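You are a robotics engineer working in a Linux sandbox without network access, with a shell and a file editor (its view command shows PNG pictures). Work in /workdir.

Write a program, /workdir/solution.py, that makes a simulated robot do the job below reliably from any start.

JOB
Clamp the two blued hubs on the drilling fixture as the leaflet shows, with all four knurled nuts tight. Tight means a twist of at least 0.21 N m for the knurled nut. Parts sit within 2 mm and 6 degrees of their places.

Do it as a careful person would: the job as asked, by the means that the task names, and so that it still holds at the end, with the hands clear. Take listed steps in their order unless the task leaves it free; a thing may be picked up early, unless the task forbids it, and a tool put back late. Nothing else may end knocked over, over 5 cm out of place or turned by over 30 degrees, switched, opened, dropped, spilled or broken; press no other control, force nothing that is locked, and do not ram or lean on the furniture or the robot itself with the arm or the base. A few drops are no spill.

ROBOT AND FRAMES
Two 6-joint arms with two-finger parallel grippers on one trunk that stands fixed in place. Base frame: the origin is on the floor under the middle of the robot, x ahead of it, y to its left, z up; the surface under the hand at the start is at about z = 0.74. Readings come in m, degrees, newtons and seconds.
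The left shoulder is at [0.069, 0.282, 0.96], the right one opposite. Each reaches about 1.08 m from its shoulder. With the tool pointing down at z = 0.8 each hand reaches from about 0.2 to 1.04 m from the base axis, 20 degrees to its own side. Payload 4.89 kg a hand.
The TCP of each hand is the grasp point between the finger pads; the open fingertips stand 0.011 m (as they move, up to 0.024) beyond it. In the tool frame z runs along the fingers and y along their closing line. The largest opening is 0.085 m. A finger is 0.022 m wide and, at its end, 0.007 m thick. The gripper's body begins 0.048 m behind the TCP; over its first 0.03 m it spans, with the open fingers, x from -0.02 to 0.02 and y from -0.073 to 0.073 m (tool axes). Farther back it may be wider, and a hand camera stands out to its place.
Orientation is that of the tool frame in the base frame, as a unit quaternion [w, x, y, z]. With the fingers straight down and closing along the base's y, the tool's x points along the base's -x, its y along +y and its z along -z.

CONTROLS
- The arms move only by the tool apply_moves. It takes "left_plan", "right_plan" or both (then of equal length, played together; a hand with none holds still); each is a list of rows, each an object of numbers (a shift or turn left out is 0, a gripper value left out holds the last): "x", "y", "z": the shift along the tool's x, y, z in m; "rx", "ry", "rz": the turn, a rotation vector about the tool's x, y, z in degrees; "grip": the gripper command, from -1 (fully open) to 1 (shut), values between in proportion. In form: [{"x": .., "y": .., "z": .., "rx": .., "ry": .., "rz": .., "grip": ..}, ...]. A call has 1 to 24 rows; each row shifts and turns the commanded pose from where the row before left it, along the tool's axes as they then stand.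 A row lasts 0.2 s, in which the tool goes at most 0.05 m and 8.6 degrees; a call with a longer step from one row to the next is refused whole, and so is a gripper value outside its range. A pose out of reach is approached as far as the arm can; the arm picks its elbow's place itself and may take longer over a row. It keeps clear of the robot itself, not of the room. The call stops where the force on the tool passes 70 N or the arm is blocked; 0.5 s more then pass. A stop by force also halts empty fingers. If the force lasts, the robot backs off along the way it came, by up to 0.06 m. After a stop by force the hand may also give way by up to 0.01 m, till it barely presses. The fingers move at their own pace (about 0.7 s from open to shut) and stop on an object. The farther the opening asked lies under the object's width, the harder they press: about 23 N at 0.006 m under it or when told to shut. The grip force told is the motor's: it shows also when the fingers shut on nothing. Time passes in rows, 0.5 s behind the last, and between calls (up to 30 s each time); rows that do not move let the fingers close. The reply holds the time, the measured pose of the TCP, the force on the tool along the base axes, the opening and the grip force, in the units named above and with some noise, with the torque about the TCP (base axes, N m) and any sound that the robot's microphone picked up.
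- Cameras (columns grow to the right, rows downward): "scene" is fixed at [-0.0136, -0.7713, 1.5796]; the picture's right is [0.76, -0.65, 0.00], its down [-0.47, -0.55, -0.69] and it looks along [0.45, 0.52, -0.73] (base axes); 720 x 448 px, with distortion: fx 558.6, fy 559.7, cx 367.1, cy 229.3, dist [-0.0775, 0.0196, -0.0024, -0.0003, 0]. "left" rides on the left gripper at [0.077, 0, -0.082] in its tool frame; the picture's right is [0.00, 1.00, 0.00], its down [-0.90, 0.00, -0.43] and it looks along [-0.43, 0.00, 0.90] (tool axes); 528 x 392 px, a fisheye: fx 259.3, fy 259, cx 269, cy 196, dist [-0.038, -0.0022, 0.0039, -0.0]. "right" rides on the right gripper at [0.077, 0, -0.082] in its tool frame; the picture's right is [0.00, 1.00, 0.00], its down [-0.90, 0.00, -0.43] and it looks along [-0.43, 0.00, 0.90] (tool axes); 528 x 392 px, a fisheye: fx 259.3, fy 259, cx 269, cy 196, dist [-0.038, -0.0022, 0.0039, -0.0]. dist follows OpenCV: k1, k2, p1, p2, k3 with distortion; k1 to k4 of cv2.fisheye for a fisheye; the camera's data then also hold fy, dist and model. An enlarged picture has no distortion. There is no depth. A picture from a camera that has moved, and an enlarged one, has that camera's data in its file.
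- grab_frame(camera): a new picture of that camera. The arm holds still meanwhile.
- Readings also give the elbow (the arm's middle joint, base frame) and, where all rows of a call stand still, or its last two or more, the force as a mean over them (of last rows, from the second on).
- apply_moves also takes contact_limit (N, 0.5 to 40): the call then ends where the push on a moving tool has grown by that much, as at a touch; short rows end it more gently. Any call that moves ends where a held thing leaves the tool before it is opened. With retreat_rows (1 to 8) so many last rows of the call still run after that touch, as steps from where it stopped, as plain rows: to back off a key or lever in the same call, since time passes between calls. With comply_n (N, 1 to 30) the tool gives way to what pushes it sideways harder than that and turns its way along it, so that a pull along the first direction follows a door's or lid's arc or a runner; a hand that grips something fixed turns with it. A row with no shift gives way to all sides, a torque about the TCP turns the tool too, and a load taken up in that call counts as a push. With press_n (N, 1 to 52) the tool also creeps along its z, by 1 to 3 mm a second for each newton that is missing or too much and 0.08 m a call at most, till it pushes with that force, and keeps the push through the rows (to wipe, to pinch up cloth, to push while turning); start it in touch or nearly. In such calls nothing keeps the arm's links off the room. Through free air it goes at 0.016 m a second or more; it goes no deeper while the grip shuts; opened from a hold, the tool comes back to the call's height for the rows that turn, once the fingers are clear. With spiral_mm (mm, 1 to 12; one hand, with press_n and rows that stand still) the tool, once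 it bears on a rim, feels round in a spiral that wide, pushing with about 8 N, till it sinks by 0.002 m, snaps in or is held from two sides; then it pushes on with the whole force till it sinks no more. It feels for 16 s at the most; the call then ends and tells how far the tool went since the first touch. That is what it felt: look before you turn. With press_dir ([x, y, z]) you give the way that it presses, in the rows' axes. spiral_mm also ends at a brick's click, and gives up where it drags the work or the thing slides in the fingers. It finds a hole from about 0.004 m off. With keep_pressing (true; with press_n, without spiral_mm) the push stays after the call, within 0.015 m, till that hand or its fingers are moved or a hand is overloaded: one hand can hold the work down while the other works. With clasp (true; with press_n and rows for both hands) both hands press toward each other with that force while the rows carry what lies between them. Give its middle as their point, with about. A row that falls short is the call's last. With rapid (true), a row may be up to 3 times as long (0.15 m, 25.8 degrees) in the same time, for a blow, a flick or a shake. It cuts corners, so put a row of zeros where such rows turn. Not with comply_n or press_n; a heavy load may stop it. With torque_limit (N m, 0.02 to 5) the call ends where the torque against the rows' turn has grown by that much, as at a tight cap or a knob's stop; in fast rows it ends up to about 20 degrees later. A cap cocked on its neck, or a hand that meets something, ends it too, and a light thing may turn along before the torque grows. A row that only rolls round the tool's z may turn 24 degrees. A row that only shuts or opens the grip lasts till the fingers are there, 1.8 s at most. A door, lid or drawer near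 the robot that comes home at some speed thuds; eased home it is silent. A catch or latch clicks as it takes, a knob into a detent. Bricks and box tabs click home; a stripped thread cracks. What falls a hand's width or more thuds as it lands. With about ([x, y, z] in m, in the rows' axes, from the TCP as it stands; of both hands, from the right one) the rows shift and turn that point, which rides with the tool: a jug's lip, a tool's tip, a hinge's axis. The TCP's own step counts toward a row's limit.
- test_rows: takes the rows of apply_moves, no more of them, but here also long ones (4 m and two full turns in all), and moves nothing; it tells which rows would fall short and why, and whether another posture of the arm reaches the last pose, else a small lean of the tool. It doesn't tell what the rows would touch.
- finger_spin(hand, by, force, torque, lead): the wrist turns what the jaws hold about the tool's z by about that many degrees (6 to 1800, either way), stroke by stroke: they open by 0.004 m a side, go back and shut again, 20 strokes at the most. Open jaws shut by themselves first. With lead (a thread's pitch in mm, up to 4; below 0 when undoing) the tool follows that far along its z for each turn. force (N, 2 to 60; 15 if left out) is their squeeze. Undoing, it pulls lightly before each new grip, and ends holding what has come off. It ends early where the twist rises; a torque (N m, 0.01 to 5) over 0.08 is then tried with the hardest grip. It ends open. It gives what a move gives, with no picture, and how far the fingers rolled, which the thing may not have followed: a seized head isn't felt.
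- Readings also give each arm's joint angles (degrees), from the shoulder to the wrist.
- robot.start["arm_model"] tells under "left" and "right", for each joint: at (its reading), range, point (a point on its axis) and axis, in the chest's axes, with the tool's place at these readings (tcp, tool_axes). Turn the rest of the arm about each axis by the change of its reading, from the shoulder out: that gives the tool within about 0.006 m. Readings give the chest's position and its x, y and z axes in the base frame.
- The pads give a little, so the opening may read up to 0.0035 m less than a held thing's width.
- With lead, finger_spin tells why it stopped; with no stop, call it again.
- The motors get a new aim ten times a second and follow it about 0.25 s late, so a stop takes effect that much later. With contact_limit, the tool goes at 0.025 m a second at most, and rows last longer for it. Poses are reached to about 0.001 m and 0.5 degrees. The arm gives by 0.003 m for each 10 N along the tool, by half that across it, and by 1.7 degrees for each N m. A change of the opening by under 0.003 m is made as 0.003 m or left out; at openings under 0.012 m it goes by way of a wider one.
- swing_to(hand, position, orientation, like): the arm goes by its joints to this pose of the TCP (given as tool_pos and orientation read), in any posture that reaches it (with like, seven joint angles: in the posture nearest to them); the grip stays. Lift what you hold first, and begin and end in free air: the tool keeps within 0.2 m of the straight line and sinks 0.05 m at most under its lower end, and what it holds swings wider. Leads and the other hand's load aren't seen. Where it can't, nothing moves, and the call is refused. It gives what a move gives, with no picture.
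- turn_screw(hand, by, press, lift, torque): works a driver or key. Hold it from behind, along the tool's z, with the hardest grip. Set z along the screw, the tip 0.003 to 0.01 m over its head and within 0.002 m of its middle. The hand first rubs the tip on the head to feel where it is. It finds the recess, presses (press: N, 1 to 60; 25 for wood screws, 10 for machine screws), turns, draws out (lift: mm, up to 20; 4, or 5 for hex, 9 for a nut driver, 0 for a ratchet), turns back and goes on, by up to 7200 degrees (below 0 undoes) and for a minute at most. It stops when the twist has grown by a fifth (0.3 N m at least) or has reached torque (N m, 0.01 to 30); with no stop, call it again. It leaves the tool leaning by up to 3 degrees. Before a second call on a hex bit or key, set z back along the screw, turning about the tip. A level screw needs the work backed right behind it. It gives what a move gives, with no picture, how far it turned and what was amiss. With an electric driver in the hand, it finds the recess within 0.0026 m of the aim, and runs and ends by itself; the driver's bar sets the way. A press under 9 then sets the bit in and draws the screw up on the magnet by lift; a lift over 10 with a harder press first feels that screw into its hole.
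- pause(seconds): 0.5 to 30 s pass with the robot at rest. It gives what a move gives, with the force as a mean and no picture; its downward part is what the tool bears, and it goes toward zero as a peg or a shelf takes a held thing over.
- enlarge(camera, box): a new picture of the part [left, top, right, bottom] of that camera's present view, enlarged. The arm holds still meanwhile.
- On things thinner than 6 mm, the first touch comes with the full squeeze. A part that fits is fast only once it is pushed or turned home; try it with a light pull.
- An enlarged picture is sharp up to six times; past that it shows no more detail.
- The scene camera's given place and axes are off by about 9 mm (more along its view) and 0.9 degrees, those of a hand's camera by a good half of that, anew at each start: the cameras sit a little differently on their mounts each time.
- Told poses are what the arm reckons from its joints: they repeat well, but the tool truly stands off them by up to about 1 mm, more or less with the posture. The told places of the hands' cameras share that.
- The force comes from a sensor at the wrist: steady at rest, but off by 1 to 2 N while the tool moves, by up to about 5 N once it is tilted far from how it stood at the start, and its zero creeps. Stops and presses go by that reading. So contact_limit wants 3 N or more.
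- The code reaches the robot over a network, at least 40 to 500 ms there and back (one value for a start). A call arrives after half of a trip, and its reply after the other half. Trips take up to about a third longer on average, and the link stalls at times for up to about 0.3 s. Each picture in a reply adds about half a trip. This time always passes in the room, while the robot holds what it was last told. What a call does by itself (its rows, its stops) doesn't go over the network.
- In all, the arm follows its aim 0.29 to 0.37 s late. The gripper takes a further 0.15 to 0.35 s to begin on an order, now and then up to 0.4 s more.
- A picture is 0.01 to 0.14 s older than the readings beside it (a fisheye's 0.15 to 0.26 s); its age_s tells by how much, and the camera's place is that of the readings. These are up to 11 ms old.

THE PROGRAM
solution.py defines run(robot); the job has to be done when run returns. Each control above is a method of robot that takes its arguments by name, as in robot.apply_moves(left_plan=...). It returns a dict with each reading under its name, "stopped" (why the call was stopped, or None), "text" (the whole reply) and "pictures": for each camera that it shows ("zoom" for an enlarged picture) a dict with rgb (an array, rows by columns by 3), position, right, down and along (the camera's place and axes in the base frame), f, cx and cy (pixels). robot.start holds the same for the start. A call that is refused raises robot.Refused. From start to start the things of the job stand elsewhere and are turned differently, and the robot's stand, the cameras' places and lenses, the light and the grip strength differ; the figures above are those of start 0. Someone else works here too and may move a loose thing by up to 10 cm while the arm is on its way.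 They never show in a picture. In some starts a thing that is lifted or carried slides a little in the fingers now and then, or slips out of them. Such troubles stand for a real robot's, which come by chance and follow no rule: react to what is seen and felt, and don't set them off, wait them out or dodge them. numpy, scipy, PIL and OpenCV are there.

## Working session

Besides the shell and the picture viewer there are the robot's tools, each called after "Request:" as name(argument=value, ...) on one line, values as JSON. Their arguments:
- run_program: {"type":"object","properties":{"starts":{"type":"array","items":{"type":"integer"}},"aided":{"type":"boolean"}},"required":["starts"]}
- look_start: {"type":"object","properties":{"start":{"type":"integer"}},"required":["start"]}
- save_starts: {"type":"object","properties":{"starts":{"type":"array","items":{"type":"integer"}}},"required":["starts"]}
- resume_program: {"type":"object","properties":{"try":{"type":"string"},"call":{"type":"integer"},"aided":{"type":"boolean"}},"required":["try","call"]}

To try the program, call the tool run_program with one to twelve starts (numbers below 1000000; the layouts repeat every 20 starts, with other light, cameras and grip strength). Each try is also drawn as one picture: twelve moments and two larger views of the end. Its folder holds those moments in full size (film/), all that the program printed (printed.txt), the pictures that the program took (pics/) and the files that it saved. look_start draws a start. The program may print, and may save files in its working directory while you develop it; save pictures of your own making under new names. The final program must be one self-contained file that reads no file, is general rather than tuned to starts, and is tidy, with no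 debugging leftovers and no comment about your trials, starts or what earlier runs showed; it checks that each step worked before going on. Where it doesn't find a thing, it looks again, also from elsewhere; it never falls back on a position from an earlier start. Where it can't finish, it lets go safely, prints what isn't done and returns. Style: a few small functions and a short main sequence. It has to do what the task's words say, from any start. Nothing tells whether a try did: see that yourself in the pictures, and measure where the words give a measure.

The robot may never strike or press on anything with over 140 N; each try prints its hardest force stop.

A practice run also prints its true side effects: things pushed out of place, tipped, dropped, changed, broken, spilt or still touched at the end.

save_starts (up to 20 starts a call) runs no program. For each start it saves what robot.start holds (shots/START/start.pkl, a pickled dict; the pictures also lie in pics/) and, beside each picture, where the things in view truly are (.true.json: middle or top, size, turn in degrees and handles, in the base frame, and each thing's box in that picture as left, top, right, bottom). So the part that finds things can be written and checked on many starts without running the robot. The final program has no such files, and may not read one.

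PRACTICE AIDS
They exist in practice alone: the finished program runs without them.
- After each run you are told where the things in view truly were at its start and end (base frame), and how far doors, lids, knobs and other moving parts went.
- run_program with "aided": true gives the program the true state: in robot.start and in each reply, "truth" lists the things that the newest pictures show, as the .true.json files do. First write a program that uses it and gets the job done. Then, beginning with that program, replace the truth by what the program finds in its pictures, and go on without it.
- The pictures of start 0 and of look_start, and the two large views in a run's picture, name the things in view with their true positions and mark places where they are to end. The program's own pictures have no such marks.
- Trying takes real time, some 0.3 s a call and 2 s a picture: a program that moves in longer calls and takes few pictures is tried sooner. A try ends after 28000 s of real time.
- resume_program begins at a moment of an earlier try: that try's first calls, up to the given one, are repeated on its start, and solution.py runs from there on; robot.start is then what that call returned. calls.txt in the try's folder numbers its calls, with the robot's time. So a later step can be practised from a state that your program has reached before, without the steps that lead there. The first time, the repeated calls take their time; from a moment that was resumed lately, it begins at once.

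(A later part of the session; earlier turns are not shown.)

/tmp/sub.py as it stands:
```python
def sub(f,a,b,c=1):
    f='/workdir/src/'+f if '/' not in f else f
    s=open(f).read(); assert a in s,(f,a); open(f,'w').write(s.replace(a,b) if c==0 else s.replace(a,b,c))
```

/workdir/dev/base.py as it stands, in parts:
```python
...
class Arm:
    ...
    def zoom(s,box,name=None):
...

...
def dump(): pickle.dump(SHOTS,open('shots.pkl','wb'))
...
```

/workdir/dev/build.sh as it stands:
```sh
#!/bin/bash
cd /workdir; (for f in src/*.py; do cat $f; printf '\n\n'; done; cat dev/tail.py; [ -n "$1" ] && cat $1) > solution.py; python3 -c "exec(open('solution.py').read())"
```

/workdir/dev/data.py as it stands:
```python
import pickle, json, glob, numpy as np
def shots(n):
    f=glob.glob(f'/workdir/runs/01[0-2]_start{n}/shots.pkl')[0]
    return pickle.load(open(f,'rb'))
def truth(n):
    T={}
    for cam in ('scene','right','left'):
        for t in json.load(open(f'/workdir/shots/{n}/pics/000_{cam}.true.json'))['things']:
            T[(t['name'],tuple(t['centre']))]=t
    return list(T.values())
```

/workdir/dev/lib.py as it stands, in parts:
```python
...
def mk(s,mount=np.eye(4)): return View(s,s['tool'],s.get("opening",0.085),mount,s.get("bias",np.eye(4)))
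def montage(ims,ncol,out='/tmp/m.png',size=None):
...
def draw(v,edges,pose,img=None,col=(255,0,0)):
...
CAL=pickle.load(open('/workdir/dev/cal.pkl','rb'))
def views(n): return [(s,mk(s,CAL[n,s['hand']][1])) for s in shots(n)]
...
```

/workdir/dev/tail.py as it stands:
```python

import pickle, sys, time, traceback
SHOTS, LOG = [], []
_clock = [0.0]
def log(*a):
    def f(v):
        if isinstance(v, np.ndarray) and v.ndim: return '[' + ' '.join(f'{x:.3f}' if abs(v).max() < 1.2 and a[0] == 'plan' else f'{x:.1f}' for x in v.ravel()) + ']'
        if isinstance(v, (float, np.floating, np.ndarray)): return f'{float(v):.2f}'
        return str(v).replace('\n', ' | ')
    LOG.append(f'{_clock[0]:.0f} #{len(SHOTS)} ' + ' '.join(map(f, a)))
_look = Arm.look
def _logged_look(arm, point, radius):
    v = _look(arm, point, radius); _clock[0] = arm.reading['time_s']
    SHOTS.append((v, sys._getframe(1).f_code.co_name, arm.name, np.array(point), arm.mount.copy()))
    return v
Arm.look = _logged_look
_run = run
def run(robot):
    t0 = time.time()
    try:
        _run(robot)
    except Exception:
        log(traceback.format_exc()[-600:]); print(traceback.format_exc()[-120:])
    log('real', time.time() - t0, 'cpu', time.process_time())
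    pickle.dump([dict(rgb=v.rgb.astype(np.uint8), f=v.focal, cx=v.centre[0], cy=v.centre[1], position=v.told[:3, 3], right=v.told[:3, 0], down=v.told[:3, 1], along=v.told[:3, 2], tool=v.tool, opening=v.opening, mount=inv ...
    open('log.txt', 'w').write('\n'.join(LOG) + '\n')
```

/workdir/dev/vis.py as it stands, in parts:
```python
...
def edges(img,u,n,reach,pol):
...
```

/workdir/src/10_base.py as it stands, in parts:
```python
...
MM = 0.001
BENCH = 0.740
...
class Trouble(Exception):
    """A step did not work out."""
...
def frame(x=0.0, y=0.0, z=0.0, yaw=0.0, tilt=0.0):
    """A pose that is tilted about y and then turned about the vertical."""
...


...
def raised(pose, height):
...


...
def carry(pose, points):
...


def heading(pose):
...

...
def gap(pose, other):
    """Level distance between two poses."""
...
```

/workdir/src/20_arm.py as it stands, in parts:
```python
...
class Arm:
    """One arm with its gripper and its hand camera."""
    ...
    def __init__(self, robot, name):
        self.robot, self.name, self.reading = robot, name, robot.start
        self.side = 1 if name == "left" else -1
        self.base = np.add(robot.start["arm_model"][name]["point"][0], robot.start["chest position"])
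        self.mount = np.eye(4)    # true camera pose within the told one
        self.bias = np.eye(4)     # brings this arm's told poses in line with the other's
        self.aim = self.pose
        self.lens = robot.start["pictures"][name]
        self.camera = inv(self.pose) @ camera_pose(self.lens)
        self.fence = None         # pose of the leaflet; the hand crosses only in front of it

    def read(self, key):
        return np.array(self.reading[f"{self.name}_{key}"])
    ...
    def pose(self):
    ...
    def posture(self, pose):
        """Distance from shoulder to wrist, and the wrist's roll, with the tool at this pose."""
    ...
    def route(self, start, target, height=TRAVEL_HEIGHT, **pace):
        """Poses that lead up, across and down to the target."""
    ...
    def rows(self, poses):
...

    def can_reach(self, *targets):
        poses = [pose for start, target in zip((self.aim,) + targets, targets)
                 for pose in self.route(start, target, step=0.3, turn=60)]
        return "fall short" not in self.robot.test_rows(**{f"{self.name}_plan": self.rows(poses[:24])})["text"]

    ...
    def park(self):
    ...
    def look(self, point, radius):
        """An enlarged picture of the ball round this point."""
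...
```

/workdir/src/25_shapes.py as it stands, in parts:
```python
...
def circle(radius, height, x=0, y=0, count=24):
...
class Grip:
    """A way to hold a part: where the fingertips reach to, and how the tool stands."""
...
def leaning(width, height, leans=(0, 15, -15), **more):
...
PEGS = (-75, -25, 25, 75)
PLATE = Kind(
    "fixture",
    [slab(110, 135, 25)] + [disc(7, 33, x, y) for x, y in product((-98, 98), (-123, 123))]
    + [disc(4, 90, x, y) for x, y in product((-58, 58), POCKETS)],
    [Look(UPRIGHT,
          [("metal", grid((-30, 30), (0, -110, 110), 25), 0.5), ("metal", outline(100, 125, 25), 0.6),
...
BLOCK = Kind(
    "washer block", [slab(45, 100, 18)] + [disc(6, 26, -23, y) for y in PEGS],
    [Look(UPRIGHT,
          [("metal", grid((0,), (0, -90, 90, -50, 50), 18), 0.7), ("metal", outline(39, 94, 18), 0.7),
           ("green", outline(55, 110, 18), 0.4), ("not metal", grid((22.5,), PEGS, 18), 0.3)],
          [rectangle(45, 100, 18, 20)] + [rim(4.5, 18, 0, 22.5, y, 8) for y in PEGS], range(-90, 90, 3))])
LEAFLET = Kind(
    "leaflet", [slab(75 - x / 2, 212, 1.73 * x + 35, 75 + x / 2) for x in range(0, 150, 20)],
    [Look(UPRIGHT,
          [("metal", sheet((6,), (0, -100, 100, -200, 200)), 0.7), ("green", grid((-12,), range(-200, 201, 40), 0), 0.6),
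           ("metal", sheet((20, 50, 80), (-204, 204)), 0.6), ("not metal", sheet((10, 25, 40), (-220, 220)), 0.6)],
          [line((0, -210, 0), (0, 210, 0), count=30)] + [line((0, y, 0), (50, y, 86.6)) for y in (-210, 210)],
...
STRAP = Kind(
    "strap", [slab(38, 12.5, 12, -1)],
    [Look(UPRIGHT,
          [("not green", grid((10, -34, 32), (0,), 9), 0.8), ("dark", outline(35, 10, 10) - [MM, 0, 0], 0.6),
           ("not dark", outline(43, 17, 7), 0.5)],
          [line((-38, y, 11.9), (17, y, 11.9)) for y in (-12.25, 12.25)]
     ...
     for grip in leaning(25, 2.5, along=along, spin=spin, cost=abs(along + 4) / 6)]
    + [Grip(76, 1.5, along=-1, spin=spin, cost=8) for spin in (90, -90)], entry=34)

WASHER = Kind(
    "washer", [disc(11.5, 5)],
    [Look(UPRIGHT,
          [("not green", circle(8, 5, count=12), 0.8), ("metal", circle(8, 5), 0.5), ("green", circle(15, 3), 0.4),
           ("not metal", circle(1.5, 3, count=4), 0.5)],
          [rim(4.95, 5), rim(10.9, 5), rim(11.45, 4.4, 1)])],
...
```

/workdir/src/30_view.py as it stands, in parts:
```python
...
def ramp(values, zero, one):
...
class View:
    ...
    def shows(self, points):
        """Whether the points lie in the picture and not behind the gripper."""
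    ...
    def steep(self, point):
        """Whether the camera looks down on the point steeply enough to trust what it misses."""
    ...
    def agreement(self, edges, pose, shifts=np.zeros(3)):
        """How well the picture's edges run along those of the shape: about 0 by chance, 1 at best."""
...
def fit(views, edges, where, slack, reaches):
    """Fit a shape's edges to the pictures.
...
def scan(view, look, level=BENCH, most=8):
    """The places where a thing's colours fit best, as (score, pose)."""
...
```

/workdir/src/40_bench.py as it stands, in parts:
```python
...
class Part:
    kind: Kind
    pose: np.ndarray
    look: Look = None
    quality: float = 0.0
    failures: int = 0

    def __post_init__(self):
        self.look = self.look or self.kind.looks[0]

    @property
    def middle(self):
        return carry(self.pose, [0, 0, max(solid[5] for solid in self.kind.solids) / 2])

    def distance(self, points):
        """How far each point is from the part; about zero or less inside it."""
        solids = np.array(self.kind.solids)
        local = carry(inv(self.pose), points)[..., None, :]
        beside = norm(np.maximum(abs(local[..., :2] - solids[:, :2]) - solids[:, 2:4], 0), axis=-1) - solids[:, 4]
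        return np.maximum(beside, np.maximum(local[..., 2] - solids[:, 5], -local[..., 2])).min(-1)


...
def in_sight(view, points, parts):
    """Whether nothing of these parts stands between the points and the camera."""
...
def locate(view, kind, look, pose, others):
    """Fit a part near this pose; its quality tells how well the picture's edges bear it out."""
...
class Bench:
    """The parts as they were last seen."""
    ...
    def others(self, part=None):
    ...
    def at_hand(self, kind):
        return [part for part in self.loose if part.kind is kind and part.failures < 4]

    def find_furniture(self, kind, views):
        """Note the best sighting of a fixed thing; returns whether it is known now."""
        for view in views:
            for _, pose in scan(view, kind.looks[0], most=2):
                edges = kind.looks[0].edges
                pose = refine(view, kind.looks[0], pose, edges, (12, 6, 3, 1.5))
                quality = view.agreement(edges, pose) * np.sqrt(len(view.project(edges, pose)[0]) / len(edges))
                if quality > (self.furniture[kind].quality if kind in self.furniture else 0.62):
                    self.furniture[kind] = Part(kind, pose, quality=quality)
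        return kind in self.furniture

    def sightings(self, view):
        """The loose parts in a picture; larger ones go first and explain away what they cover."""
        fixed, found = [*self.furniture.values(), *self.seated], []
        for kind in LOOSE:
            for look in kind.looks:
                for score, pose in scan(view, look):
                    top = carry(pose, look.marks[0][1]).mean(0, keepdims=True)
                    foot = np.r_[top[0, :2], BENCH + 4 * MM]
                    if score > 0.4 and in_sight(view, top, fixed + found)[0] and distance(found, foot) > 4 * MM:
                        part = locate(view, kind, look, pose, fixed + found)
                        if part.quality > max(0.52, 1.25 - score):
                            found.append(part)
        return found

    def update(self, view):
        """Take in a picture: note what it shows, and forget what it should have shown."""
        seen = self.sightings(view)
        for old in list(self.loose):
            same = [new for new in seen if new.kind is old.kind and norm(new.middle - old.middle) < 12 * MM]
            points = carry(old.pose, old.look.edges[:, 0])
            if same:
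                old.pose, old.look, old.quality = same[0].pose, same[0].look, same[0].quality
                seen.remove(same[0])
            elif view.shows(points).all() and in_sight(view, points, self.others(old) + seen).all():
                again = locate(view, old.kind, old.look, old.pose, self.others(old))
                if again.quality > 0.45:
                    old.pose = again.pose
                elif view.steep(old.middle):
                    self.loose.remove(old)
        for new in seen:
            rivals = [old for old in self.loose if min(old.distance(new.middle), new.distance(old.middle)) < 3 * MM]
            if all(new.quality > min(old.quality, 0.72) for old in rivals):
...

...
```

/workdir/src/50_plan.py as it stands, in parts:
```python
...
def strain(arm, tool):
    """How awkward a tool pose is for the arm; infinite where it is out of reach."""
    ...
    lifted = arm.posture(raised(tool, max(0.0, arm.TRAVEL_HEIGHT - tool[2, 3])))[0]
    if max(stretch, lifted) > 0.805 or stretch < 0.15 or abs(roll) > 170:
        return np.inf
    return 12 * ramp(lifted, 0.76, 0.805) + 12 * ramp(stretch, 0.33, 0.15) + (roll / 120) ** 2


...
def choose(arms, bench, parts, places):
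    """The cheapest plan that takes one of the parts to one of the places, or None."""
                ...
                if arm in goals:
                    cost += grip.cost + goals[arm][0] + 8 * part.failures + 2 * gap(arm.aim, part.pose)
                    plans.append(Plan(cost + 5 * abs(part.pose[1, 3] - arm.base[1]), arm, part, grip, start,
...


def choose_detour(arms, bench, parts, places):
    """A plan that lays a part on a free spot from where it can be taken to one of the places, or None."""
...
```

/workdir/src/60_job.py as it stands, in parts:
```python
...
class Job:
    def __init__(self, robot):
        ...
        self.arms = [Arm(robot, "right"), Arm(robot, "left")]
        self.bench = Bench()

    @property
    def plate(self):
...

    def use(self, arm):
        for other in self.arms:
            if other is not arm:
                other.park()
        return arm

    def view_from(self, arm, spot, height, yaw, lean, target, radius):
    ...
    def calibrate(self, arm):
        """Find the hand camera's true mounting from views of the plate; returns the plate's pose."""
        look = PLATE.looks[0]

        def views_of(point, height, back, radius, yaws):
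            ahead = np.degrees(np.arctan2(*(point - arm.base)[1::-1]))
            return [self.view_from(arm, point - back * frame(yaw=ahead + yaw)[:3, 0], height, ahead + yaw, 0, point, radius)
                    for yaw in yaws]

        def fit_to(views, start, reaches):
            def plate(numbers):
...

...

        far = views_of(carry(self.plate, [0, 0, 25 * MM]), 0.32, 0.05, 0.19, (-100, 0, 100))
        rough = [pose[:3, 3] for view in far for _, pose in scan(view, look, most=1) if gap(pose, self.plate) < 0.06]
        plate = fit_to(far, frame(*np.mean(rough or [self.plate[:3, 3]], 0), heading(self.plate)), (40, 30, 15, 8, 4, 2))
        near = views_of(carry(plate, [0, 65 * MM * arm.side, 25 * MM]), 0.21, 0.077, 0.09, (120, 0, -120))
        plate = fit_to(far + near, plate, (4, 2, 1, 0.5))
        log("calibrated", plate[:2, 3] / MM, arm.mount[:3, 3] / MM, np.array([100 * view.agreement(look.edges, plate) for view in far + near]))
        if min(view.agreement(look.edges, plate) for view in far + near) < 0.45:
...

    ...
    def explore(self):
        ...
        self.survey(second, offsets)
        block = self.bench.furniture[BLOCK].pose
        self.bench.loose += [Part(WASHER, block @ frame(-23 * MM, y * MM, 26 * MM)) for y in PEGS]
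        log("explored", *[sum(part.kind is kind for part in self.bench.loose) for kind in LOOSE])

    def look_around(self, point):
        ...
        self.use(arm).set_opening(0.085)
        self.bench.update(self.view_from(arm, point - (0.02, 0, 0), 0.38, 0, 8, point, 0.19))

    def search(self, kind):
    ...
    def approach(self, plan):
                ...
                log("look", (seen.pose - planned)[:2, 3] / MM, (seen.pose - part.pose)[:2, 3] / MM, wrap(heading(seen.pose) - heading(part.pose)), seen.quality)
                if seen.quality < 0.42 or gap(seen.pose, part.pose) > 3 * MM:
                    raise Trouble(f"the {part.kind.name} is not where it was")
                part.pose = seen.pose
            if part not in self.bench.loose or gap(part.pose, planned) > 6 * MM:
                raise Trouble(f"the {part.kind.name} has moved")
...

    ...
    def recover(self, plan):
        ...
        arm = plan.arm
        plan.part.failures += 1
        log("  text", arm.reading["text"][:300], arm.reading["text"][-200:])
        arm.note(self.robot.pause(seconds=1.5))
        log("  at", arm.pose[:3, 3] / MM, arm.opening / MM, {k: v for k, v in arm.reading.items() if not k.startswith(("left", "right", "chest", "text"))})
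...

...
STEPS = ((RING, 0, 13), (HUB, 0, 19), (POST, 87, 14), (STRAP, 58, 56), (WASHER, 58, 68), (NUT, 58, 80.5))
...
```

```bash
cd /workdir; ls -ld --time-style=full-iso runs/019*/ runs/019*/calls.txt | awk '{print $7,$9}'; free -g | head -2; cat >> dev/lib.py <<'E'
def load(run):
    return [(s,mk(s,s['mount'])) for s in pickle.load(open(glob.glob(f'/workdir/runs/{run}*/shots.pkl')[0],'rb'))]
E
cat > /tmp/k.py <<'E'
exec(open('/workdir/dev/lib.py').read())
S=load('019_start24'); P=frame(.4953,-.0989,BENCH)
montage([draw(v,PLATE.looks[0].edges[::2],P) for s,v in S[-4:]],4,size=400)
for s,v in S[-4:]: print(s['tool'][:3,3],heading(s['tool']),v.shows(carry(P,PLATE.looks[0].edges[:,0])).sum(),len(PLATE.looks[0].edges))
E
python3 /tmp/k.py
```

```text
09:03:53.665107167 runs/019_start24/
00:00:00.000000000 runs/019_start24/calls.txt
09:15:58.705137748 runs/019_start28/
00:00:00.000000000 runs/019_start28/calls.txt
09:46:07.057214022 runs/019_start30/
00:00:00.000000000 runs/019_start30/calls.txt
09:21:18.905151254 runs/019_start37/
00:00:00.000000000 runs/019_start37/calls.txt
               total        used        free      shared  buff/cache   available
Mem:               3           0           3           0           0           3
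[ 0.512 -0.08   0.979] 49.90190908845012 408 408
[ 0.499 -0.034  0.87 ] 73.99182709106691 176 408
[ 0.499 -0.034  0.869] -45.90076205883096 224 408
[ 0.499 -0.034  0.869] -165.74998141366163 204 408
```

View /tmp/m.png

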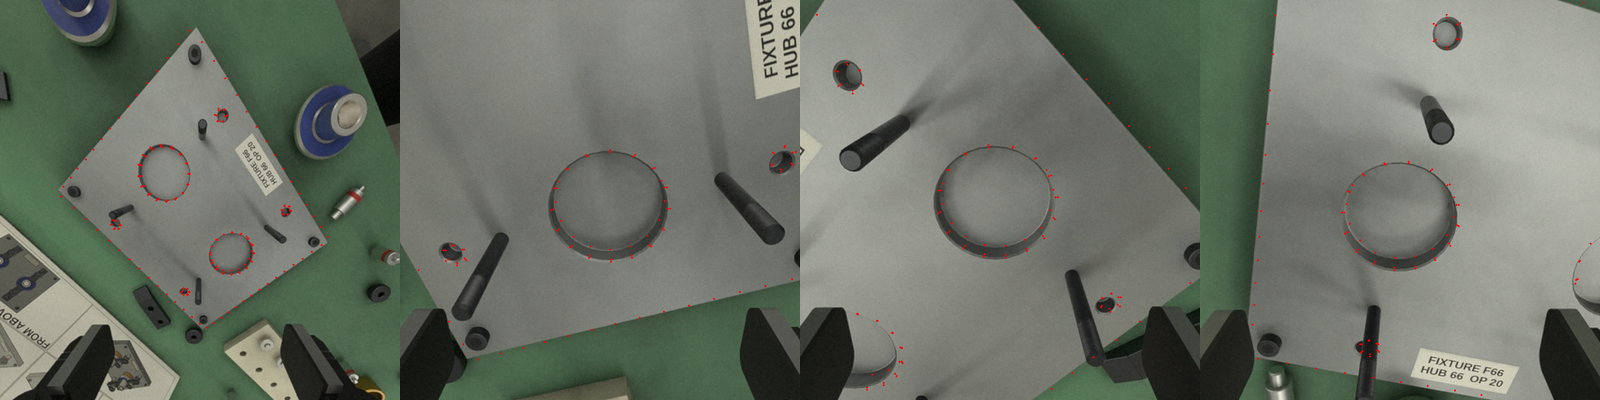

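```bash
cd /workdir; cat > /tmp/k.py <<'E'
exec(open('/workdir/dev/lib.py').read())
import json
for run,idx in (('019_start24',range(3,9)),('019_start24',range(13,19)),('019_start30',range(12,18))):
    S=load(run); E=PLATE.looks[0].edges
    P0=frame(.4953,-.0995,BENCH) if '24' in run else frame(.4445,-.0495,BENCH)
    print(run)
    for i in idx:
        s,v=S[i]
        n=fit([v],E,lambda n,_:P0@frame(n[0],n[1],0,n[2]),[.01,.01,3],(8,6,4,2,1,.5))
        print(i,s['hand'],n*[1e3,1e3,1],round(v.agreement(E,P0@frame(n[0],n[1],0,n[2])),2),round(heading(s['tool'])))
for f in sorted(glob.glob('runs/019_start24/pics/*zoom.json'))[-7:]:
    d=json.load(open(f)); print(f[-14:],d.get('age_s'))
E
python3 /tmp/k.py; tail -22 runs/019_start24/calls.txt
```

```text
019_start24
3 right [-0.505 -0.906  0.134] 0.95 -64
4 right [-0.543 -0.709  0.036] 0.93 36
5 right [-0.212 -0.931 -0.003] 0.95 137
6 right [-0.414 -0.781  0.108] 0.92 151
7 right [-0.445 -0.774  0.07 ] 0.86 30
8 right [-0.463 -0.864  0.092] 0.96 -90
019_start24
13 left [ 0.196  0.727 -1.193] 0.94 -150
14 left [-0.01   0.424 -1.298] 0.91 -50
15 left [ 0.056  0.617 -1.329] 0.92 50
16 left [-0.349  0.763 -1.412] 0.89 74
17 left [-2.168 -0.899 -1.256] 0.88 -46
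18 left [-2.189  1.894 -1.239] 0.8 -166
019_start30
12 left [ 0.197  0.903 -0.109] 0.95 -151
13 left [ 0.132  0.665 -0.165] 0.93 -51
14 left [ 0.123  0.778 -0.187] 0.94 49
15 left [ 0.161  0.381 -0.156] 0.91 74
16 left [ 0.223  0.313 -0.089] 0.89 -47
17 left [ 0.185  0.401 -0.159] 0.86 -166
/034_zoom.json 0.185
/040_zoom.json 0.213
/042_zoom.json 0.234
/045_zoom.json 0.221
/047_zoom.json 0.238
/050_zoom.json 0.227
/053_zoom.json 0.214
20 37.6 s apply_moves
21 37.7 s enlarge
22 40.3 s apply_moves
23 40.4 s enlarge
24 42.7 s apply_moves
25 42.8 s enlarge
26 45.6 s apply_moves
27 45.7 s enlarge
28 55.6 s apply_moves
29 61.1 s apply_moves
30 62.2 s apply_moves
31 62.3 s enlarge
32 65.9 s apply_moves
33 66.0 s enlarge
34 69.5 s apply_moves
35 69.6 s enlarge
36 73.1 s apply_moves
37 73.2 s enlarge
38 78.2 s apply_moves
39 78.2 s enlarge
40 83.2 s apply_moves
41 83.3 s enlarge
```

```bash
cd /workdir; cat > /tmp/k.py <<'E'
exec(open('/workdir/dev/lib.py').read())
S=load('019_start37')
ims=[]
for i in (55,56,57,70,71,72):
    s,v=S[i]; im=draw(v,STRAP.looks[0].edges[::2],frame(.342,-.231,BENCH,-97)); cv2.putText(im,f"{i} {s['tag']}",(5,20),0,.7,(255,255,0)); ims.append(im)
montage(ims,3,size=450)
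B=Bench(); B.furniture[PLATE]=Part(PLATE,frame(.4959,-.0997,BENCH))
old=Part(STRAP,frame(.342,-.231,BENCH,-97)); v=S[57][1]
seen=B.sightings(v); print([(p.kind.name,p.middle.round(3),round(p.quality,2)) for p in seen])
pts=carry(old.pose,old.look.edges[:,0]); print(v.shows(pts).mean(),in_sight(v,pts,B.others()+seen).mean(),v.steep(old.middle),locate(v,STRAP,old.look,old.pose,B.others()).quality)
E
python3 /tmp/k.py
```

```text
[('strap', array([ 0.333, -0.18 ,  0.746]), np.float64(0.9)), ('strap', array([ 0.512, -0.286,  0.746]), np.float64(0.85))]
1.0 0.9539473684210527 True 0.09498892213989941
```

View /tmp/m.png

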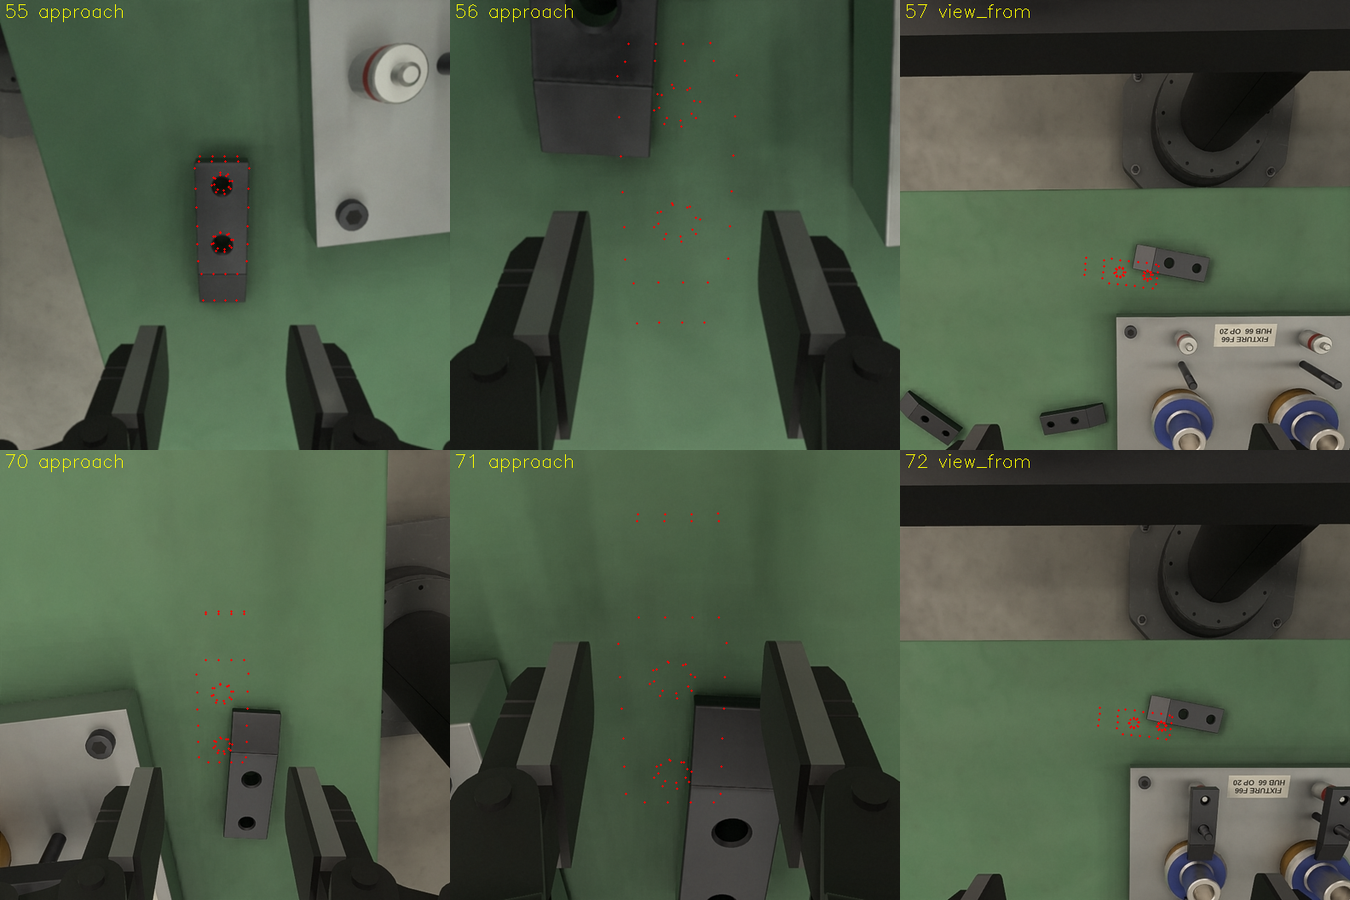

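```bash
cd /workdir; cat >> dev/lib.py <<'E'
class Fake:
    def __init__(s,n=0): s.start=pickle.load(open(f'/workdir/shots/{n}/start.pkl','rb'))
E
cat > /tmp/k.py <<'E'
exec(open('/workdir/dev/lib.py').read())
J=Job(Fake(10)); B=J.bench; B.furniture[PLATE]=Part(PLATE,frame(.4445,-.05,BENCH))
p=Part(STRAP,frame(.291,-.413,BENCH,-101)); B.loose=[p]
for g in STRAP.grips:
    for arm in J.arms:
        t=p.pose@g.tool
        if g.along in(-4,-1): print(arm.name,g.lean,g.spin,g.along,np.round(arm.posture(t),3),np.round(arm.posture(raised(t,arm.TRAVEL_HEIGHT-t[2,3])),3),round(strain(arm,t),1))
print(J.robot.start['arm_model']['right'])
E
python3 /tmp/k.py; sed -n 275,300p runs/019_start30/calls.txt | head -8
```

```text
right 0 0 -4 [ 0.102 68.396] [ 0.212 68.396] inf
left 0 0 -4 [ 0.752 35.57 ] [ 0.775 35.57 ] 4.0
right 15 0 -4 [ 0.101 50.74 ] [ 0.216 50.74 ] inf
left 15 0 -4 [ 0.812 32.376] [ 0.835 32.376] inf
right -15 0 -4 [ 0.122 85.419] [ 0.215 85.419] inf
left -15 0 -4 [ 0.697 37.205] [ 0.716 37.205] 0.1
right 0 180 -4 [   0.102 -111.604] [   0.212 -111.604] inf
left 0 180 -4 [   0.752 -144.43 ] [   0.775 -144.43 ] 5.3
right 15 180 -4 [  0.122 -94.581] [  0.215 -94.581] inf
left 15 180 -4 [   0.697 -142.795] [   0.716 -142.795] 1.4
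right -15 180 -4 [   0.101 -129.26 ] [   0.216 -129.26 ] inf
left -15 180 -4 [   0.812 -147.624] [   0.835 -147.624] inf
right 0 90 -1 [  0.096 -22.447] [  0.211 -22.447] inf
left 0 90 -1 [  0.754 -54.547] [  0.777 -54.547] 4.8
right 0 -90 -1 [  0.096 157.553] [  0.211 157.553] inf
left 0 -90 -1 [  0.754 125.453] [  0.777 125.453] 5.7
{'at': [20.84, 11.9, 0.0, 81.16, 93.09, 90.03, 20.89], 'range': [[-170.0, 170.0], [-95.0, 112.0], [0.0, 0.0], [2.0, 164.0], [-66.0, 273.0], [-170.0, 170.0], [-175.0, 175.0]], 'point': [[0.06, -0.42, 0.0], [0.0109, -0.291, 0.0], [0.0109, -0.291, 0.0], [0.1394, -0.3823, 0.4159], [0.5052, -0.243, 0.395], [0.46, -0.1243, 0.395], [0.5536, -0.0888, 0.295]], 'axis': [[0.0, 0.0, 1.0], [-0.3558, 0.9346, 0.0], [0.0, 0.0, 0.0], [-0.3558, 0.9346, 0.0], [0.3558, -0.9346, 0.0], [-0.9346, -0.3558, -0.0006], [0.0007, -0.0003, -1.0]], 'slides': [False, False, False, False, False, False, False], 'tcp': [0.5537, -0.0888, 0.153], 'tool_axes': [[-1.0, 0.0009, -0.0007], [0.0009, 1.0, -0.0003], [0.0007, -0.0003, -1.0]]}
275 424.4 s test_rows
276 424.8 s test_rows
277 425.1 s test_rows
278 425.5 s test_rows
279 425.9 s test_rows
280 426.3 s test_rows
281 426.6 s test_rows
282 427.0 s test_rows
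```

```bash
cd /workdir; python3 - <<'E'
s=open('dev/tail.py').read()
a=s.index("    SHOTS.append("); b=s.index("    return v\n")
s=s[:a]+'''    SHOTS.append(dict(rgb=v.rgb.astype(np.uint8), f=v.focal, cx=v.centre[0], cy=v.centre[1], position=v.told[:3, 3], right=v.told[:3, 0], down=v.told[:3, 1], along=v.told[:3, 2], tool=v.tool, opening=v.opening, mount=arm.mount.copy(), tag=sys._getframe(1).f_code.co_name, hand=arm.name, point=np.array(point)))
'''+s[b:]
a=s.index("    pickle.dump("); b=s.index("    open('log.txt'")
s=s[:a]+"    pickle.dump(SHOTS, open('shots.pkl', 'wb'))\n"+s[b:]
s=s.replace("    LOG.append(f'{_clock[0]:.0f} #{len(SHOTS)} ' + ' '.join(map(f, a)))","    with open('log.txt', 'a') as out: out.write(f'{_clock[0]:.0f} #{len(SHOTS)} ' + ' '.join(map(f, a)) + '\\n')")
s=s.replace("    open('log.txt', 'w').write('\\n'.join(LOG) + '\\n')\n","")
s=s.replace("time.process_time())","time.process_time(), 'MB', resource.getrusage(0).ru_maxrss / 1000, resource.getrlimit(resource.RLIMIT_AS), resource.getrlimit(resource.RLIMIT_CPU))").replace("import pickle,","import resource, pickle,").replace("[-600:]","[-900:]")
open('dev/tail.py','w').write(s)
E
cat dev/tail.py; cat > /tmp/p.py <<'E'
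def _run(robot):
    J=Job(robot); R,L=J.arms
    def test(arm,*targets):
        poses = [pose for start, target in zip((arm.aim,) + targets, targets) for pose in arm.route(start, target, step=0.3, turn=60)]
        t0=time.time(); t=robot.test_rows(**{f"{arm.name}_plan": arm.rows(poses[:24])})["text"]
        log(arm.name,targets[0][:3,3]*1000,heading(targets[0]),np.array(arm.posture(targets[0]))*[1000,1],len(poses),time.time()-t0,t[:420])
    p=frame(.291,-.413,BENCH,-101)
    test(L,p@STRAP.grips[0].tool)
    R.park()
    for g in STRAP.grips[:6]: test(L,p@g.tool)
    for x,y in ((.3,-.3),(.25,-.25),(.35,-.4),(.25,-.35)): test(L,frame(x,y,BENCH,-101)@STRAP.grips[0].tool)
    L.park()
    for x in (.25,.27,.29,.31,.33): test(R,frame(x,-.413,BENCH,-101)@STRAP.grips[0].tool)
    for lean in (10,20,30,-10,-20): test(R,frame(.291,-.413,BENCH,-11)@Grip(25,2.5,lean).tool)
E
dev/build.sh /tmp/p.py
```

```text
import resource, pickle, sys, time, traceback
SHOTS, LOG = [], []
_clock = [0.0]
def log(*a):
    def f(v):
        if isinstance(v, np.ndarray) and v.ndim: return '[' + ' '.join(f'{x:.3f}' if abs(v).max() < 1.2 and a[0] == 'plan' else f'{x:.1f}' for x in v.ravel()) + ']'
        if isinstance(v, (float, np.floating, np.ndarray)): return f'{float(v):.2f}'
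        return str(v).replace('\n', ' | ')
    with open('log.txt', 'a') as out: out.write(f'{_clock[0]:.0f} #{len(SHOTS)} ' + ' '.join(map(f, a)) + '\n')
_look = Arm.look
def _logged_look(arm, point, radius):
    v = _look(arm, point, radius); _clock[0] = arm.reading['time_s']
    SHOTS.append(dict(rgb=v.rgb.astype(np.uint8), f=v.focal, cx=v.centre[0], cy=v.centre[1], position=v.told[:3, 3], right=v.told[:3, 0], down=v.told[:3, 1], along=v.told[:3, 2], tool=v.tool, opening=v.opening, mount=arm.mount.copy(), tag=sys._getframe(1).f_code.co_name, hand=arm.name, point=np.array(point)))
    return v
Arm.look = _logged_look
_run = run
def run(robot):
    t0 = time.time()
    try:
        _run(robot)
    except Exception:
        log(traceback.format_exc()[-900:]); print(traceback.format_exc()[-120:])
    log('real', time.time() - t0, 'cpu', time.process_time(), 'MB', resource.getrusage(0).ru_maxrss / 1000, resource.getrlimit(resource.RLIMIT_AS), resource.getrlimit(resource.RLIMIT_CPU))
    pickle.dump(SHOTS, open('shots.pkl', 'wb'))
```

Request:
run_program(starts=[30])

```text
start 30: the program ran to its end; ended at 10 s after 23 calls; force stops 0; side effects: none; picture: runs/020_start30/film.png
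truly, at the start (base frame, m): nest ring middle [0.286, 0.133, 0.756], turned 146.0 degrees; blued hub middle [0.382, -0.237, 0.776], turned 99.0 degrees; nest ring middle [0.357, 0.316, 0.756], turned 27.0 degrees; blued hub middle [0.501, -0.375, 0.776], turned 115.0 degrees; heel post middle [0.331, 0.236, 0.765], turned -152.0 degrees; strap clamp middle [0.291, -0.413, 0.746], turned -11.0 degrees; thick washer middle [0.492, 0.325, 0.768], turned -90.0 degrees; heel post middle [0.26, 0.203, 0.765], turned 30.0 degrees; strap clamp middle [0.488, -0.234, 0.746], turned -117.0 degrees; thick washer middle [0.492, 0.275, 0.768], turned -90.0 degrees; heel post middle [0.449, 0.179, 0.765], turned -172.0 degrees; strap clamp middle [0.628, -0.235, 0.746], turned 171.0 degrees; thick washer middle [0.492, 0.225, 0.768], turned -90.0 degrees; heel post middle [0.28, -0.063, 0.765], turned -115.0 degrees; strap clamp middle [0.425, -0.555, 0.746], turned -168.0 degrees; thick washer middle [0.492, 0.175, 0.768], turned -90.0 degrees
truly, at the end (base frame, m): nest ring middle [0.286, 0.133, 0.756], turned 146.0 degrees; blued hub middle [0.382, -0.237, 0.776], turned 99.0 degrees; nest ring middle [0.357, 0.316, 0.756], turned 27.0 degrees; blued hub middle [0.501, -0.375, 0.776], turned 115.0 degrees; heel post middle [0.331, 0.236, 0.765], turned -152.0 degrees; strap clamp middle [0.291, -0.413, 0.746], turned -11.0 degrees; thick washer middle [0.492, 0.325, 0.768], turned -90.0 degrees; heel post middle [0.26, 0.203, 0.765], turned 30.0 degrees; strap clamp middle [0.488, -0.234, 0.746], turned -117.0 degrees; thick washer middle [0.492, 0.275, 0.768], turned -90.0 degrees; heel post middle [0.449, 0.179, 0.765], turned -172.0 degrees; strap clamp middle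 [0.628, -0.235, 0.746], turned 171.0 degrees; thick washer middle [0.492, 0.225, 0.768], turned -90.0 degrees; heel post middle [0.28, -0.063, 0.765], turned -115.0 degrees; strap clamp middle [0.425, -0.555, 0.746], turned -168.0 degrees; thick washer middle [0.492, 0.175, 0.768], turned -90.0 degrees
```

```bash
cd /workdir; cat runs/020_start30/log.txt
```

```text
0 #0 left [291.8 -409.1 766.6] -101.00 [751.9 35.6] 4 0.47 left hand would fall short: row 2, 3, 4 (row 2: the arm would meet the other arm; short by 0.15 m and 17.0 degrees; another posture of the arm reaches the last pose)
0 #0 left [291.8 -409.1 766.6] -101.00 [751.9 35.6] 4 0.26 left hand would fall short: row 3, 4 (row 3: the arm would meet the other arm; short by 0.125 m and 14.0 degrees; no clear posture reaches the last pose from here; it does with the tool turned by [-8.0, 12.0, 0.0] degrees about the base axes)
0 #0 left [291.9 -408.6 768.6] -101.00 [811.9 32.4] 4 0.60 left hand would fall short: row 3, 4 (row 3: the arm would meet the other arm; short by 0.13 m and 15.0 degrees; no clear posture reaches the last pose from here)
0 #0 left [291.7 -409.6 768.6] -101.00 [697.0 37.2] 4 0.27 left hand would fall short: row 3, 4 (row 3: the arm would meet the other arm; short by 0.12 m and 13.0 degrees; no clear posture reaches the last pose from here; it does with the tool turned by [3.0, 14.0, -4.0] degrees about the base axes)
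0 #0 left [291.8 -409.1 766.6] 79.00 [751.9 -144.4] 4 0.28 left hand would fall short: row 3, 4 (row 3: the arm would meet the other arm; short by 0.105 m and 10.0 degrees; no clear posture reaches the last pose from here; it does with the tool turned by [-8.0, 12.0, 0.0] degrees about the base axes)
0 #0 left [291.7 -409.6 768.6] 79.00 [697.0 -142.8] 4 0.32 left hand would fall short: row 3, 4 (row 3: the arm would meet the other arm; short by 0.096 m and 8.0 degrees; no clear posture reaches the last pose from here; it does with the tool turned by [-15.0, 3.0, 0.0] degrees about the base axes)
0 #0 left [291.9 -408.6 768.6] 79.00 [811.9 -147.6] 4 0.29 left hand would fall short: row 3, 4 (row 3: the arm would meet the other arm; short by 0.122 m and 11.0 degrees; no clear posture reaches the last pose from here)
0 #0 left [300.8 -296.1 766.6] -101.00 [645.2 39.8] 4 0.24 left hand would fall short: row 3, 4 (row 3: the arm would meet the other arm; short by 0.022 m and 3.0 degrees; another posture of the arm reaches the last pose)
0 #0 left [250.8 -246.1 766.6] -101.00 [581.7 38.1] 4 0.23 left hand would fall short: row 3, 4 (row 3: the arm would meet the other arm; short by 0.023 m and 3.0 degrees; no clear posture reaches the last pose from here; it does with the tool turned by [3.0, 15.0, 0.0] degrees about the base axes)
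0 #0 left [350.8 -396.1 766.6] -101.00 [757.4 39.5] 4 0.15 every row is in reach
0 #0 left [250.8 -346.1 766.6] -101.00 [679.7 34.7] 4 0.25 left hand would fall short: row 3, 4 (row 3: the arm would meet the other arm; short by 0.11 m and 13.0 degrees; no clear posture reaches the last pose from here; it does with the tool turned by [6.0, 29.0, 0.0] degrees about the base axes)
0 #0 right [250.8 -409.1 766.6] -101.00 [60.3 59.7] 3 0.19 right hand would fall short: row 2, 3 (row 2: the arm would meet the robot's body; short by 0.046 m and 7.0 degrees; another posture of the arm reaches the last pose)
0 #0 right [270.8 -409.1 766.6] -101.00 [79.3 64.5] 3 0.17 right hand would fall short: row 3 (row 3: the arm would meet the robot's body; short by 0.094 m and 0.0 degrees; another posture of the arm reaches the last pose)
0 #0 right [290.8 -409.1 766.6] -101.00 [100.4 68.2] 3 0.19 right hand would fall short: row 3 (row 3: the arm would meet the robot's body; short by 0.078 m and 0.0 degrees; another posture of the arm reaches the last pose)
0 #0 right [310.8 -409.1 766.6] -101.00 [122.0 71.2] 3 0.17 right hand would fall short: row 3 (row 3: the arm would meet the robot's body; short by 0.055 m and 0.0 degrees; no clear posture reaches the last pose from here; it does with the tool turned by [3.0, 15.0, 0.0] degrees about the base axes)
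0 #0 right [330.8 -409.1 766.6] -101.00 [143.7 73.7] 3 0.17 right hand would fall short: row 3 (row 3: the arm would meet the robot's body; short by 0.01 m and 0.0 degrees; no clear posture reaches the last pose from here; it does with the tool turned by [3.0, 15.0, 0.0] degrees about the base axes)
0 #0 right [288.3 -412.5 767.4] -11.00 [148.6 -18.7] 3 0.17 right hand would fall short: row 3 (row 3: the arm would meet the robot's body; short by 0.007 m and 0.0 degrees; no clear posture reaches the last pose from here; it does with the tool turned by [-15.0, 3.0, 3.0] degrees about the base axes)
0 #0 right [292.6 -413.3 767.5] -11.00 [201.2 -15.0] 3 0.13 every row is in reach
0 #0 right [296.9 -414.1 766.8] -11.00 [251.1 -12.1] 3 0.14 every row is in reach
0 #0 right [293.7 -413.5 767.4] -11.00 [50.0 -28.4] 3 0.66 right hand would fall short: row 2, 3 (row 2: the arm would meet the robot's body; short by 0.035 m and 4.0 degrees; another posture of the arm reaches the last pose)
0 #0 right [289.4 -412.7 767.5] -11.00 [31.3 -41.9] 3 0.30 right hand would fall short: row 2, 3 (row 2: the arm would meet the robot's body; short by 0.093 m and 11.0 degrees; no clear posture reaches the last pose from here; it does with the tool turned by [-8.0, 12.0, -4.0] degrees about the base axes)
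0 #0 real 9.29 cpu 0.59 MB 101.67 (-1, -1) (-1, -1)
```

```bash
cd /workdir; python3 - <<'E'
exec(open('/tmp/sub.py').read())
sub('25_shapes.py','''    + [Grip(76, 1.5, along=-1, spin=spin, cost=8) for spin in (90, -90)], entry=34)''','''    + [grip for spin in (90, -90) for grip in leaning(76, 1.2, (0, 20, -20, 30, -30), along=-1, spin=spin, cost=8)],
    entry=34)''')
sub('20_arm.py','''        self.fence = None         # pose of the leaflet; the hand crosses only in front of it
''','''        self.fence = None         # pose of the leaflet; the hand crosses only in front of it
        self.other = None
''')
sub('20_arm.py','''    def can_reach(self, *targets):
''','''    def can_reach(self, *targets):
        self.other.park()
''')
sub('50_plan.py','''    if max(stretch, lifted) > 0.805 or stretch < 0.15 or abs(roll) > 170:
        return np.inf
    return 12 * ramp(lifted, 0.76, 0.805) + 12 * ramp(stretch, 0.33, 0.15) + (roll / 120) ** 2
''','''    shoulder = norm(carry(tool, [0, 0, -0.242])[:2] - arm.other.base[:2])
    if max(stretch, lifted) > 0.805 or stretch < 0.16 or shoulder < 0.28 or abs(roll) > 170:
        return np.inf
    return 12 * (ramp(lifted, 0.76, 0.805) + ramp(stretch, 0.33, 0.16) + ramp(shoulder, 0.36, 0.28)) + (roll / 120) ** 2
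''')
sub('50_plan.py','''8 * part.failures + 2''','''3 * len(part.failed) + 5 * part.failed.count(grip) + 2''')
sub('50_plan.py','[:60]','[:20]')
sub('40_bench.py','''    failures: int = 0
''','''    failed: list = field(default_factory=list)    # the grips that were tried on it in vain
''')
sub('40_bench.py','part.failures < 4','len(part.failed) < 5')
sub('40_bench.py','''                if quality > (self.furniture[kind].quality if kind in self.furniture else 0.62):
''','''                known = self.furniture.get(kind)
                if quality > (min(known.quality, 0.8 if gap(pose, known.pose) > 5 * MM else 1) if known else 0.62):
''')
sub('40_bench.py','''    def sightings(self, view):''','''    def candidates(self, view, kind, look):
        """Where a part of this kind may be in the picture, as (score, pose)."""
        pegs = PEGS if kind is WASHER and BLOCK in self.furniture else ()
        poses = [self.furniture[BLOCK].pose @ frame(-23 * MM, y * MM, 26 * MM) for y in pegs]
        return [(1.0, pose) for pose in poses if view.shows(carry(pose, circle(12, 5))).all()] + scan(view, look)

    def sightings(self, view):''')
sub('40_bench.py','for score, pose in scan(view, look):\n                    top','for score, pose in self.candidates(view, kind, look):\n                    top')
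sub('40_bench.py','''            elif view.shows(points).all() and in_sight(view, points, self.others(old) + seen).all():''','''            elif view.shows(points).mean() > 0.9 and in_sight(view, points, self.others(old) + seen).mean() > 0.6:''')
sub('60_job.py','''        self.bench = Bench()

''','''        self.arms[0].other, self.arms[1].other = self.arms[::-1]
        self.bench = Bench()

''')
sub('60_job.py','''    def use(self, arm):
        for other in self.arms:
            if other is not arm:
                other.park()
        return arm
''','''    def use(self, arm):
        arm.other.park()
        return arm
''')
sub('60_job.py','''        def views_of(point, height, back, radius, yaws):
            ahead = np.degrees(np.arctan2(*(point - arm.base)[1::-1]))
            return [self.view_from(arm, point - back * frame(yaw=ahead + yaw)[:3, 0], height, ahead + yaw, 0, point, radius)
                    for yaw in yaws]
''','''        middle = carry(self.plate, [0, 0, 25 * MM])
        ahead = np.degrees(np.arctan2(*(middle - arm.base)[1::-1]))

        def view_of(point, yaw, offset, height, radius):
            return self.view_from(arm, point + offset, height, ahead + yaw, 0, point, radius)
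''')
sub('60_job.py','''        look = PLATE.looks[0]

        middle''','''        look = PLATE.looks[0]
        middle''')
sub('60_job.py','''        far = views_of(carry(self.plate, [0, 0, 25 * MM]), 0.32, 0.05, 0.19, (-100, 0, 100))
''','''        far = [view_of(middle, yaw, shift * frame(yaw=ahead)[:3, 0], 0.33, 0.19)
               for yaw, shift in ((-100, 0.02), (0, -0.09), (100, 0.02))]
''')
sub('60_job.py','''        near = views_of(carry(plate, [0, 65 * MM * arm.side, 25 * MM]), 0.21, 0.077, 0.09, (120, 0, -120))
''','''        near = [view_of(carry(plate, [x * MM, y * MM, 25 * MM]), yaw, -0.077 * frame(yaw=ahead + yaw)[:3, 0], 0.21, 0.1)
                for x, y, yaw in ((40, 65, 135), (-40, 65, 45), (-40, -65, -45), (40, -65, -135))]
''')
sub('60_job.py','''log("calibrated", plate[:2, 3] / MM,''','''log("calibrated", plate[:2, 3] / MM, heading(plate), heading(rough_plate),''')
sub('60_job.py','''        near = [view_of''','''        rough_plate = plate
        near = [view_of''')
sub('60_job.py','''        block = self.bench.furniture[BLOCK].pose
        self.bench.loose += [Part(WASHER, block @ frame(-23 * MM, y * MM, 26 * MM)) for y in PEGS]
''','')
sub('60_job.py','''        self.bench.update(self.view_from(arm, point - (0.02, 0, 0), 0.38, 0, 8, point, 0.19))
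''','''        view = self.view_from(arm, point - (0.02, 0, 0), 0.38, 0, 8, point, 0.19)
        self.bench.find_furniture(BLOCK, [view])
        self.bench.update(view)
        log("  around", *[(part.kind.name, (part.middle * 1000).round().tolist(), round(float(part.quality), 2)) for part in self.bench.loose if norm(part.middle - point) < 0.15])
''')
sub('60_job.py','''                if seen.quality < 0.42 or gap(seen.pose, part.pose) > 3 * MM:
                    raise Trouble(f"the {part.kind.name} is not where it was")
                part.pose = seen.pose
''','''                if seen.quality > 0.4 and gap(seen.pose, part.pose) < 3 * MM:
                    part.pose = seen.pose
                elif len(part.failed) < 2:
                    raise Trouble(f"the {part.kind.name} is not where it was")
''')
sub('60_job.py','''        plan.part.failures += 1
        log("  text", arm.reading["text"][:300], arm.reading["text"][-200:])
''','''        plan.part.failed.append(plan.grip)
''')
E
sed -i 's/^    T=\[t for t in truth(n) if .*$/    T=truth(n)/' /tmp/g.py
(python3 /tmp/g.py 0 1 2 3 4 5 6 7 8 9 > /tmp/g1.txt & python3 /tmp/g.py 10 11 12 13 14 15 16 17 18 19 > /tmp/g2.txt; wait; cat /tmp/g1.txt /tmp/g2.txt)
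```

```text
0 blk 0.96 nuts 4 miss [] extra [] 13
1 blk 0.97 nuts 4 miss [] extra [] 14
2 blk 0.95 nuts 4 miss [] extra [] 14
3 blk 0.97 nuts 4 miss [] extra [] 14
4 blk 0.97 nuts 4 miss [] extra [] 14
5 blk 0.97 nuts 4 miss [] extra [] 13
6 blk 0.97 nuts 4 miss [] extra [] 13
7 blk 0.97 nuts 4 miss [] extra [] 14
8 blk 0.96 nuts 3 miss [] extra [] 12
9 blk 0.97 nuts 4 miss [] extra [] 12
10 blk 0.97 nuts 4 miss [] extra [] 13
11 blk 0.96 nuts 4 miss [] extra [] 13
12 blk 0.97 nuts 4 miss [] extra [] 13
13 blk 0.97 nuts 4 miss [] extra [] 14
14 blk 0.96 nuts 4 miss [] extra [] 14
15 blk 0.97 nuts 4 miss [] extra [] 13
16 blk 0.96 nuts 4 miss [] extra [] 13
17 blk 0.97 nuts 4 miss [] extra [] 14
18 blk 0.97 nuts 4 miss [] extra [] 14
19 blk 0.97 nuts 4 miss [] extra [] 13
```

```bash
cd /workdir; cat > /tmp/dry.py <<'E'
exec(open('/workdir/dev/lib.py').read())
Arm.can_reach=lambda *a: True
for n in map(int,sys.argv[1:]):
    t0=time.time()
    J=Job(Fake(n)); B=J.bench; B.furniture[PLATE]=Part(PLATE,CAL[n,'right'][0])
    V=[v for s,v in views(n) if s['tag']=='survey']; A=[v for s,v in views(n)]
    B.find_furniture(BLOCK,V),B.find_furniture(LEAFLET,A[:1]+V); B.overviews=V
    for v in V: B.update(v)
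    out=[]
    for kind,x,h in STEPS:
        places=J.places(kind,x,h)
        while places and B.at_hand(kind):
            parts=B.at_hand(kind)
            plan=choose(J.arms,B,parts,places) or choose_detour(J.arms,B,parts,places)
            if not plan: out.append(f'NOWAY {kind.name} {[p.pose[:2,3].round(3).tolist() for p in parts]}'); B.seated+=places; break
            B.loose.remove(plan.part); final=plan.place in places
            (B.seated if final else B.loose).append(plan.place)
            if final: places.remove(plan.place)
            plan.arm.aim=plan.goal@plan.grip.tool
            if not final or plan.cost>14: out.append(f"{'' if final else 'DETOUR '}{kind.name} {plan.arm.name[0]} c{plan.cost:.0f} l{plan.grip.lean} w{plan.grip.width*1e3:.0f} {plan.part.pose[:2,3].round(2)}")
    print(n,LEAFLET in B.furniture,round(time.time()-t0),*out,sep=' | ',flush=True)
E
(python3 /tmp/dry.py 0 1 2 3 4 5 6 7 8 9 > /tmp/g1.txt & python3 /tmp/dry.py 10 11 12 13 14 15 16 17 18 19 > /tmp/g2.txt; wait; cat /tmp/g1.txt /tmp/g2.txt)
```

```text
0 | True | 18 | DETOUR strap r c19 l0 w76 [ 0.58 -0.26]
1 | True | 17 | strap r c14 l15 w25 [ 0.7  -0.23]
2 | True | 18
3 | True | 17
4 | True | 16 | nest ring r c15 l15 w58 [0.3  0.29]
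5 | True | 17
6 | True | 16
7 | True | 17
8 | True | 16 | heel post l c14 l-15 w18 [0.76 0.34] | DETOUR heel post l c12 l-30 w18 [0.99 0.12] | strap r c18 l0 w25 [ 0.93 -0.35] | washer r c23 l-15 w23 [0.83 0.13]
9 | True | 14
10 | True | 16 | DETOUR strap r c25 l30 w76 [ 0.29 -0.42] | knurled nut l c18 l15 w30 [0.27 0.38]
11 | True | 16
12 | True | 16
13 | True | 17
14 | True | 19
15 | True | 15 | DETOUR strap r c10 l0 w76 [ 0.72 -0.23]
16 | True | 18
17 | True | 17
18 | True | 17 | NOWAY knurled nut [[0.268, 0.373]]
19 | True | 15
```

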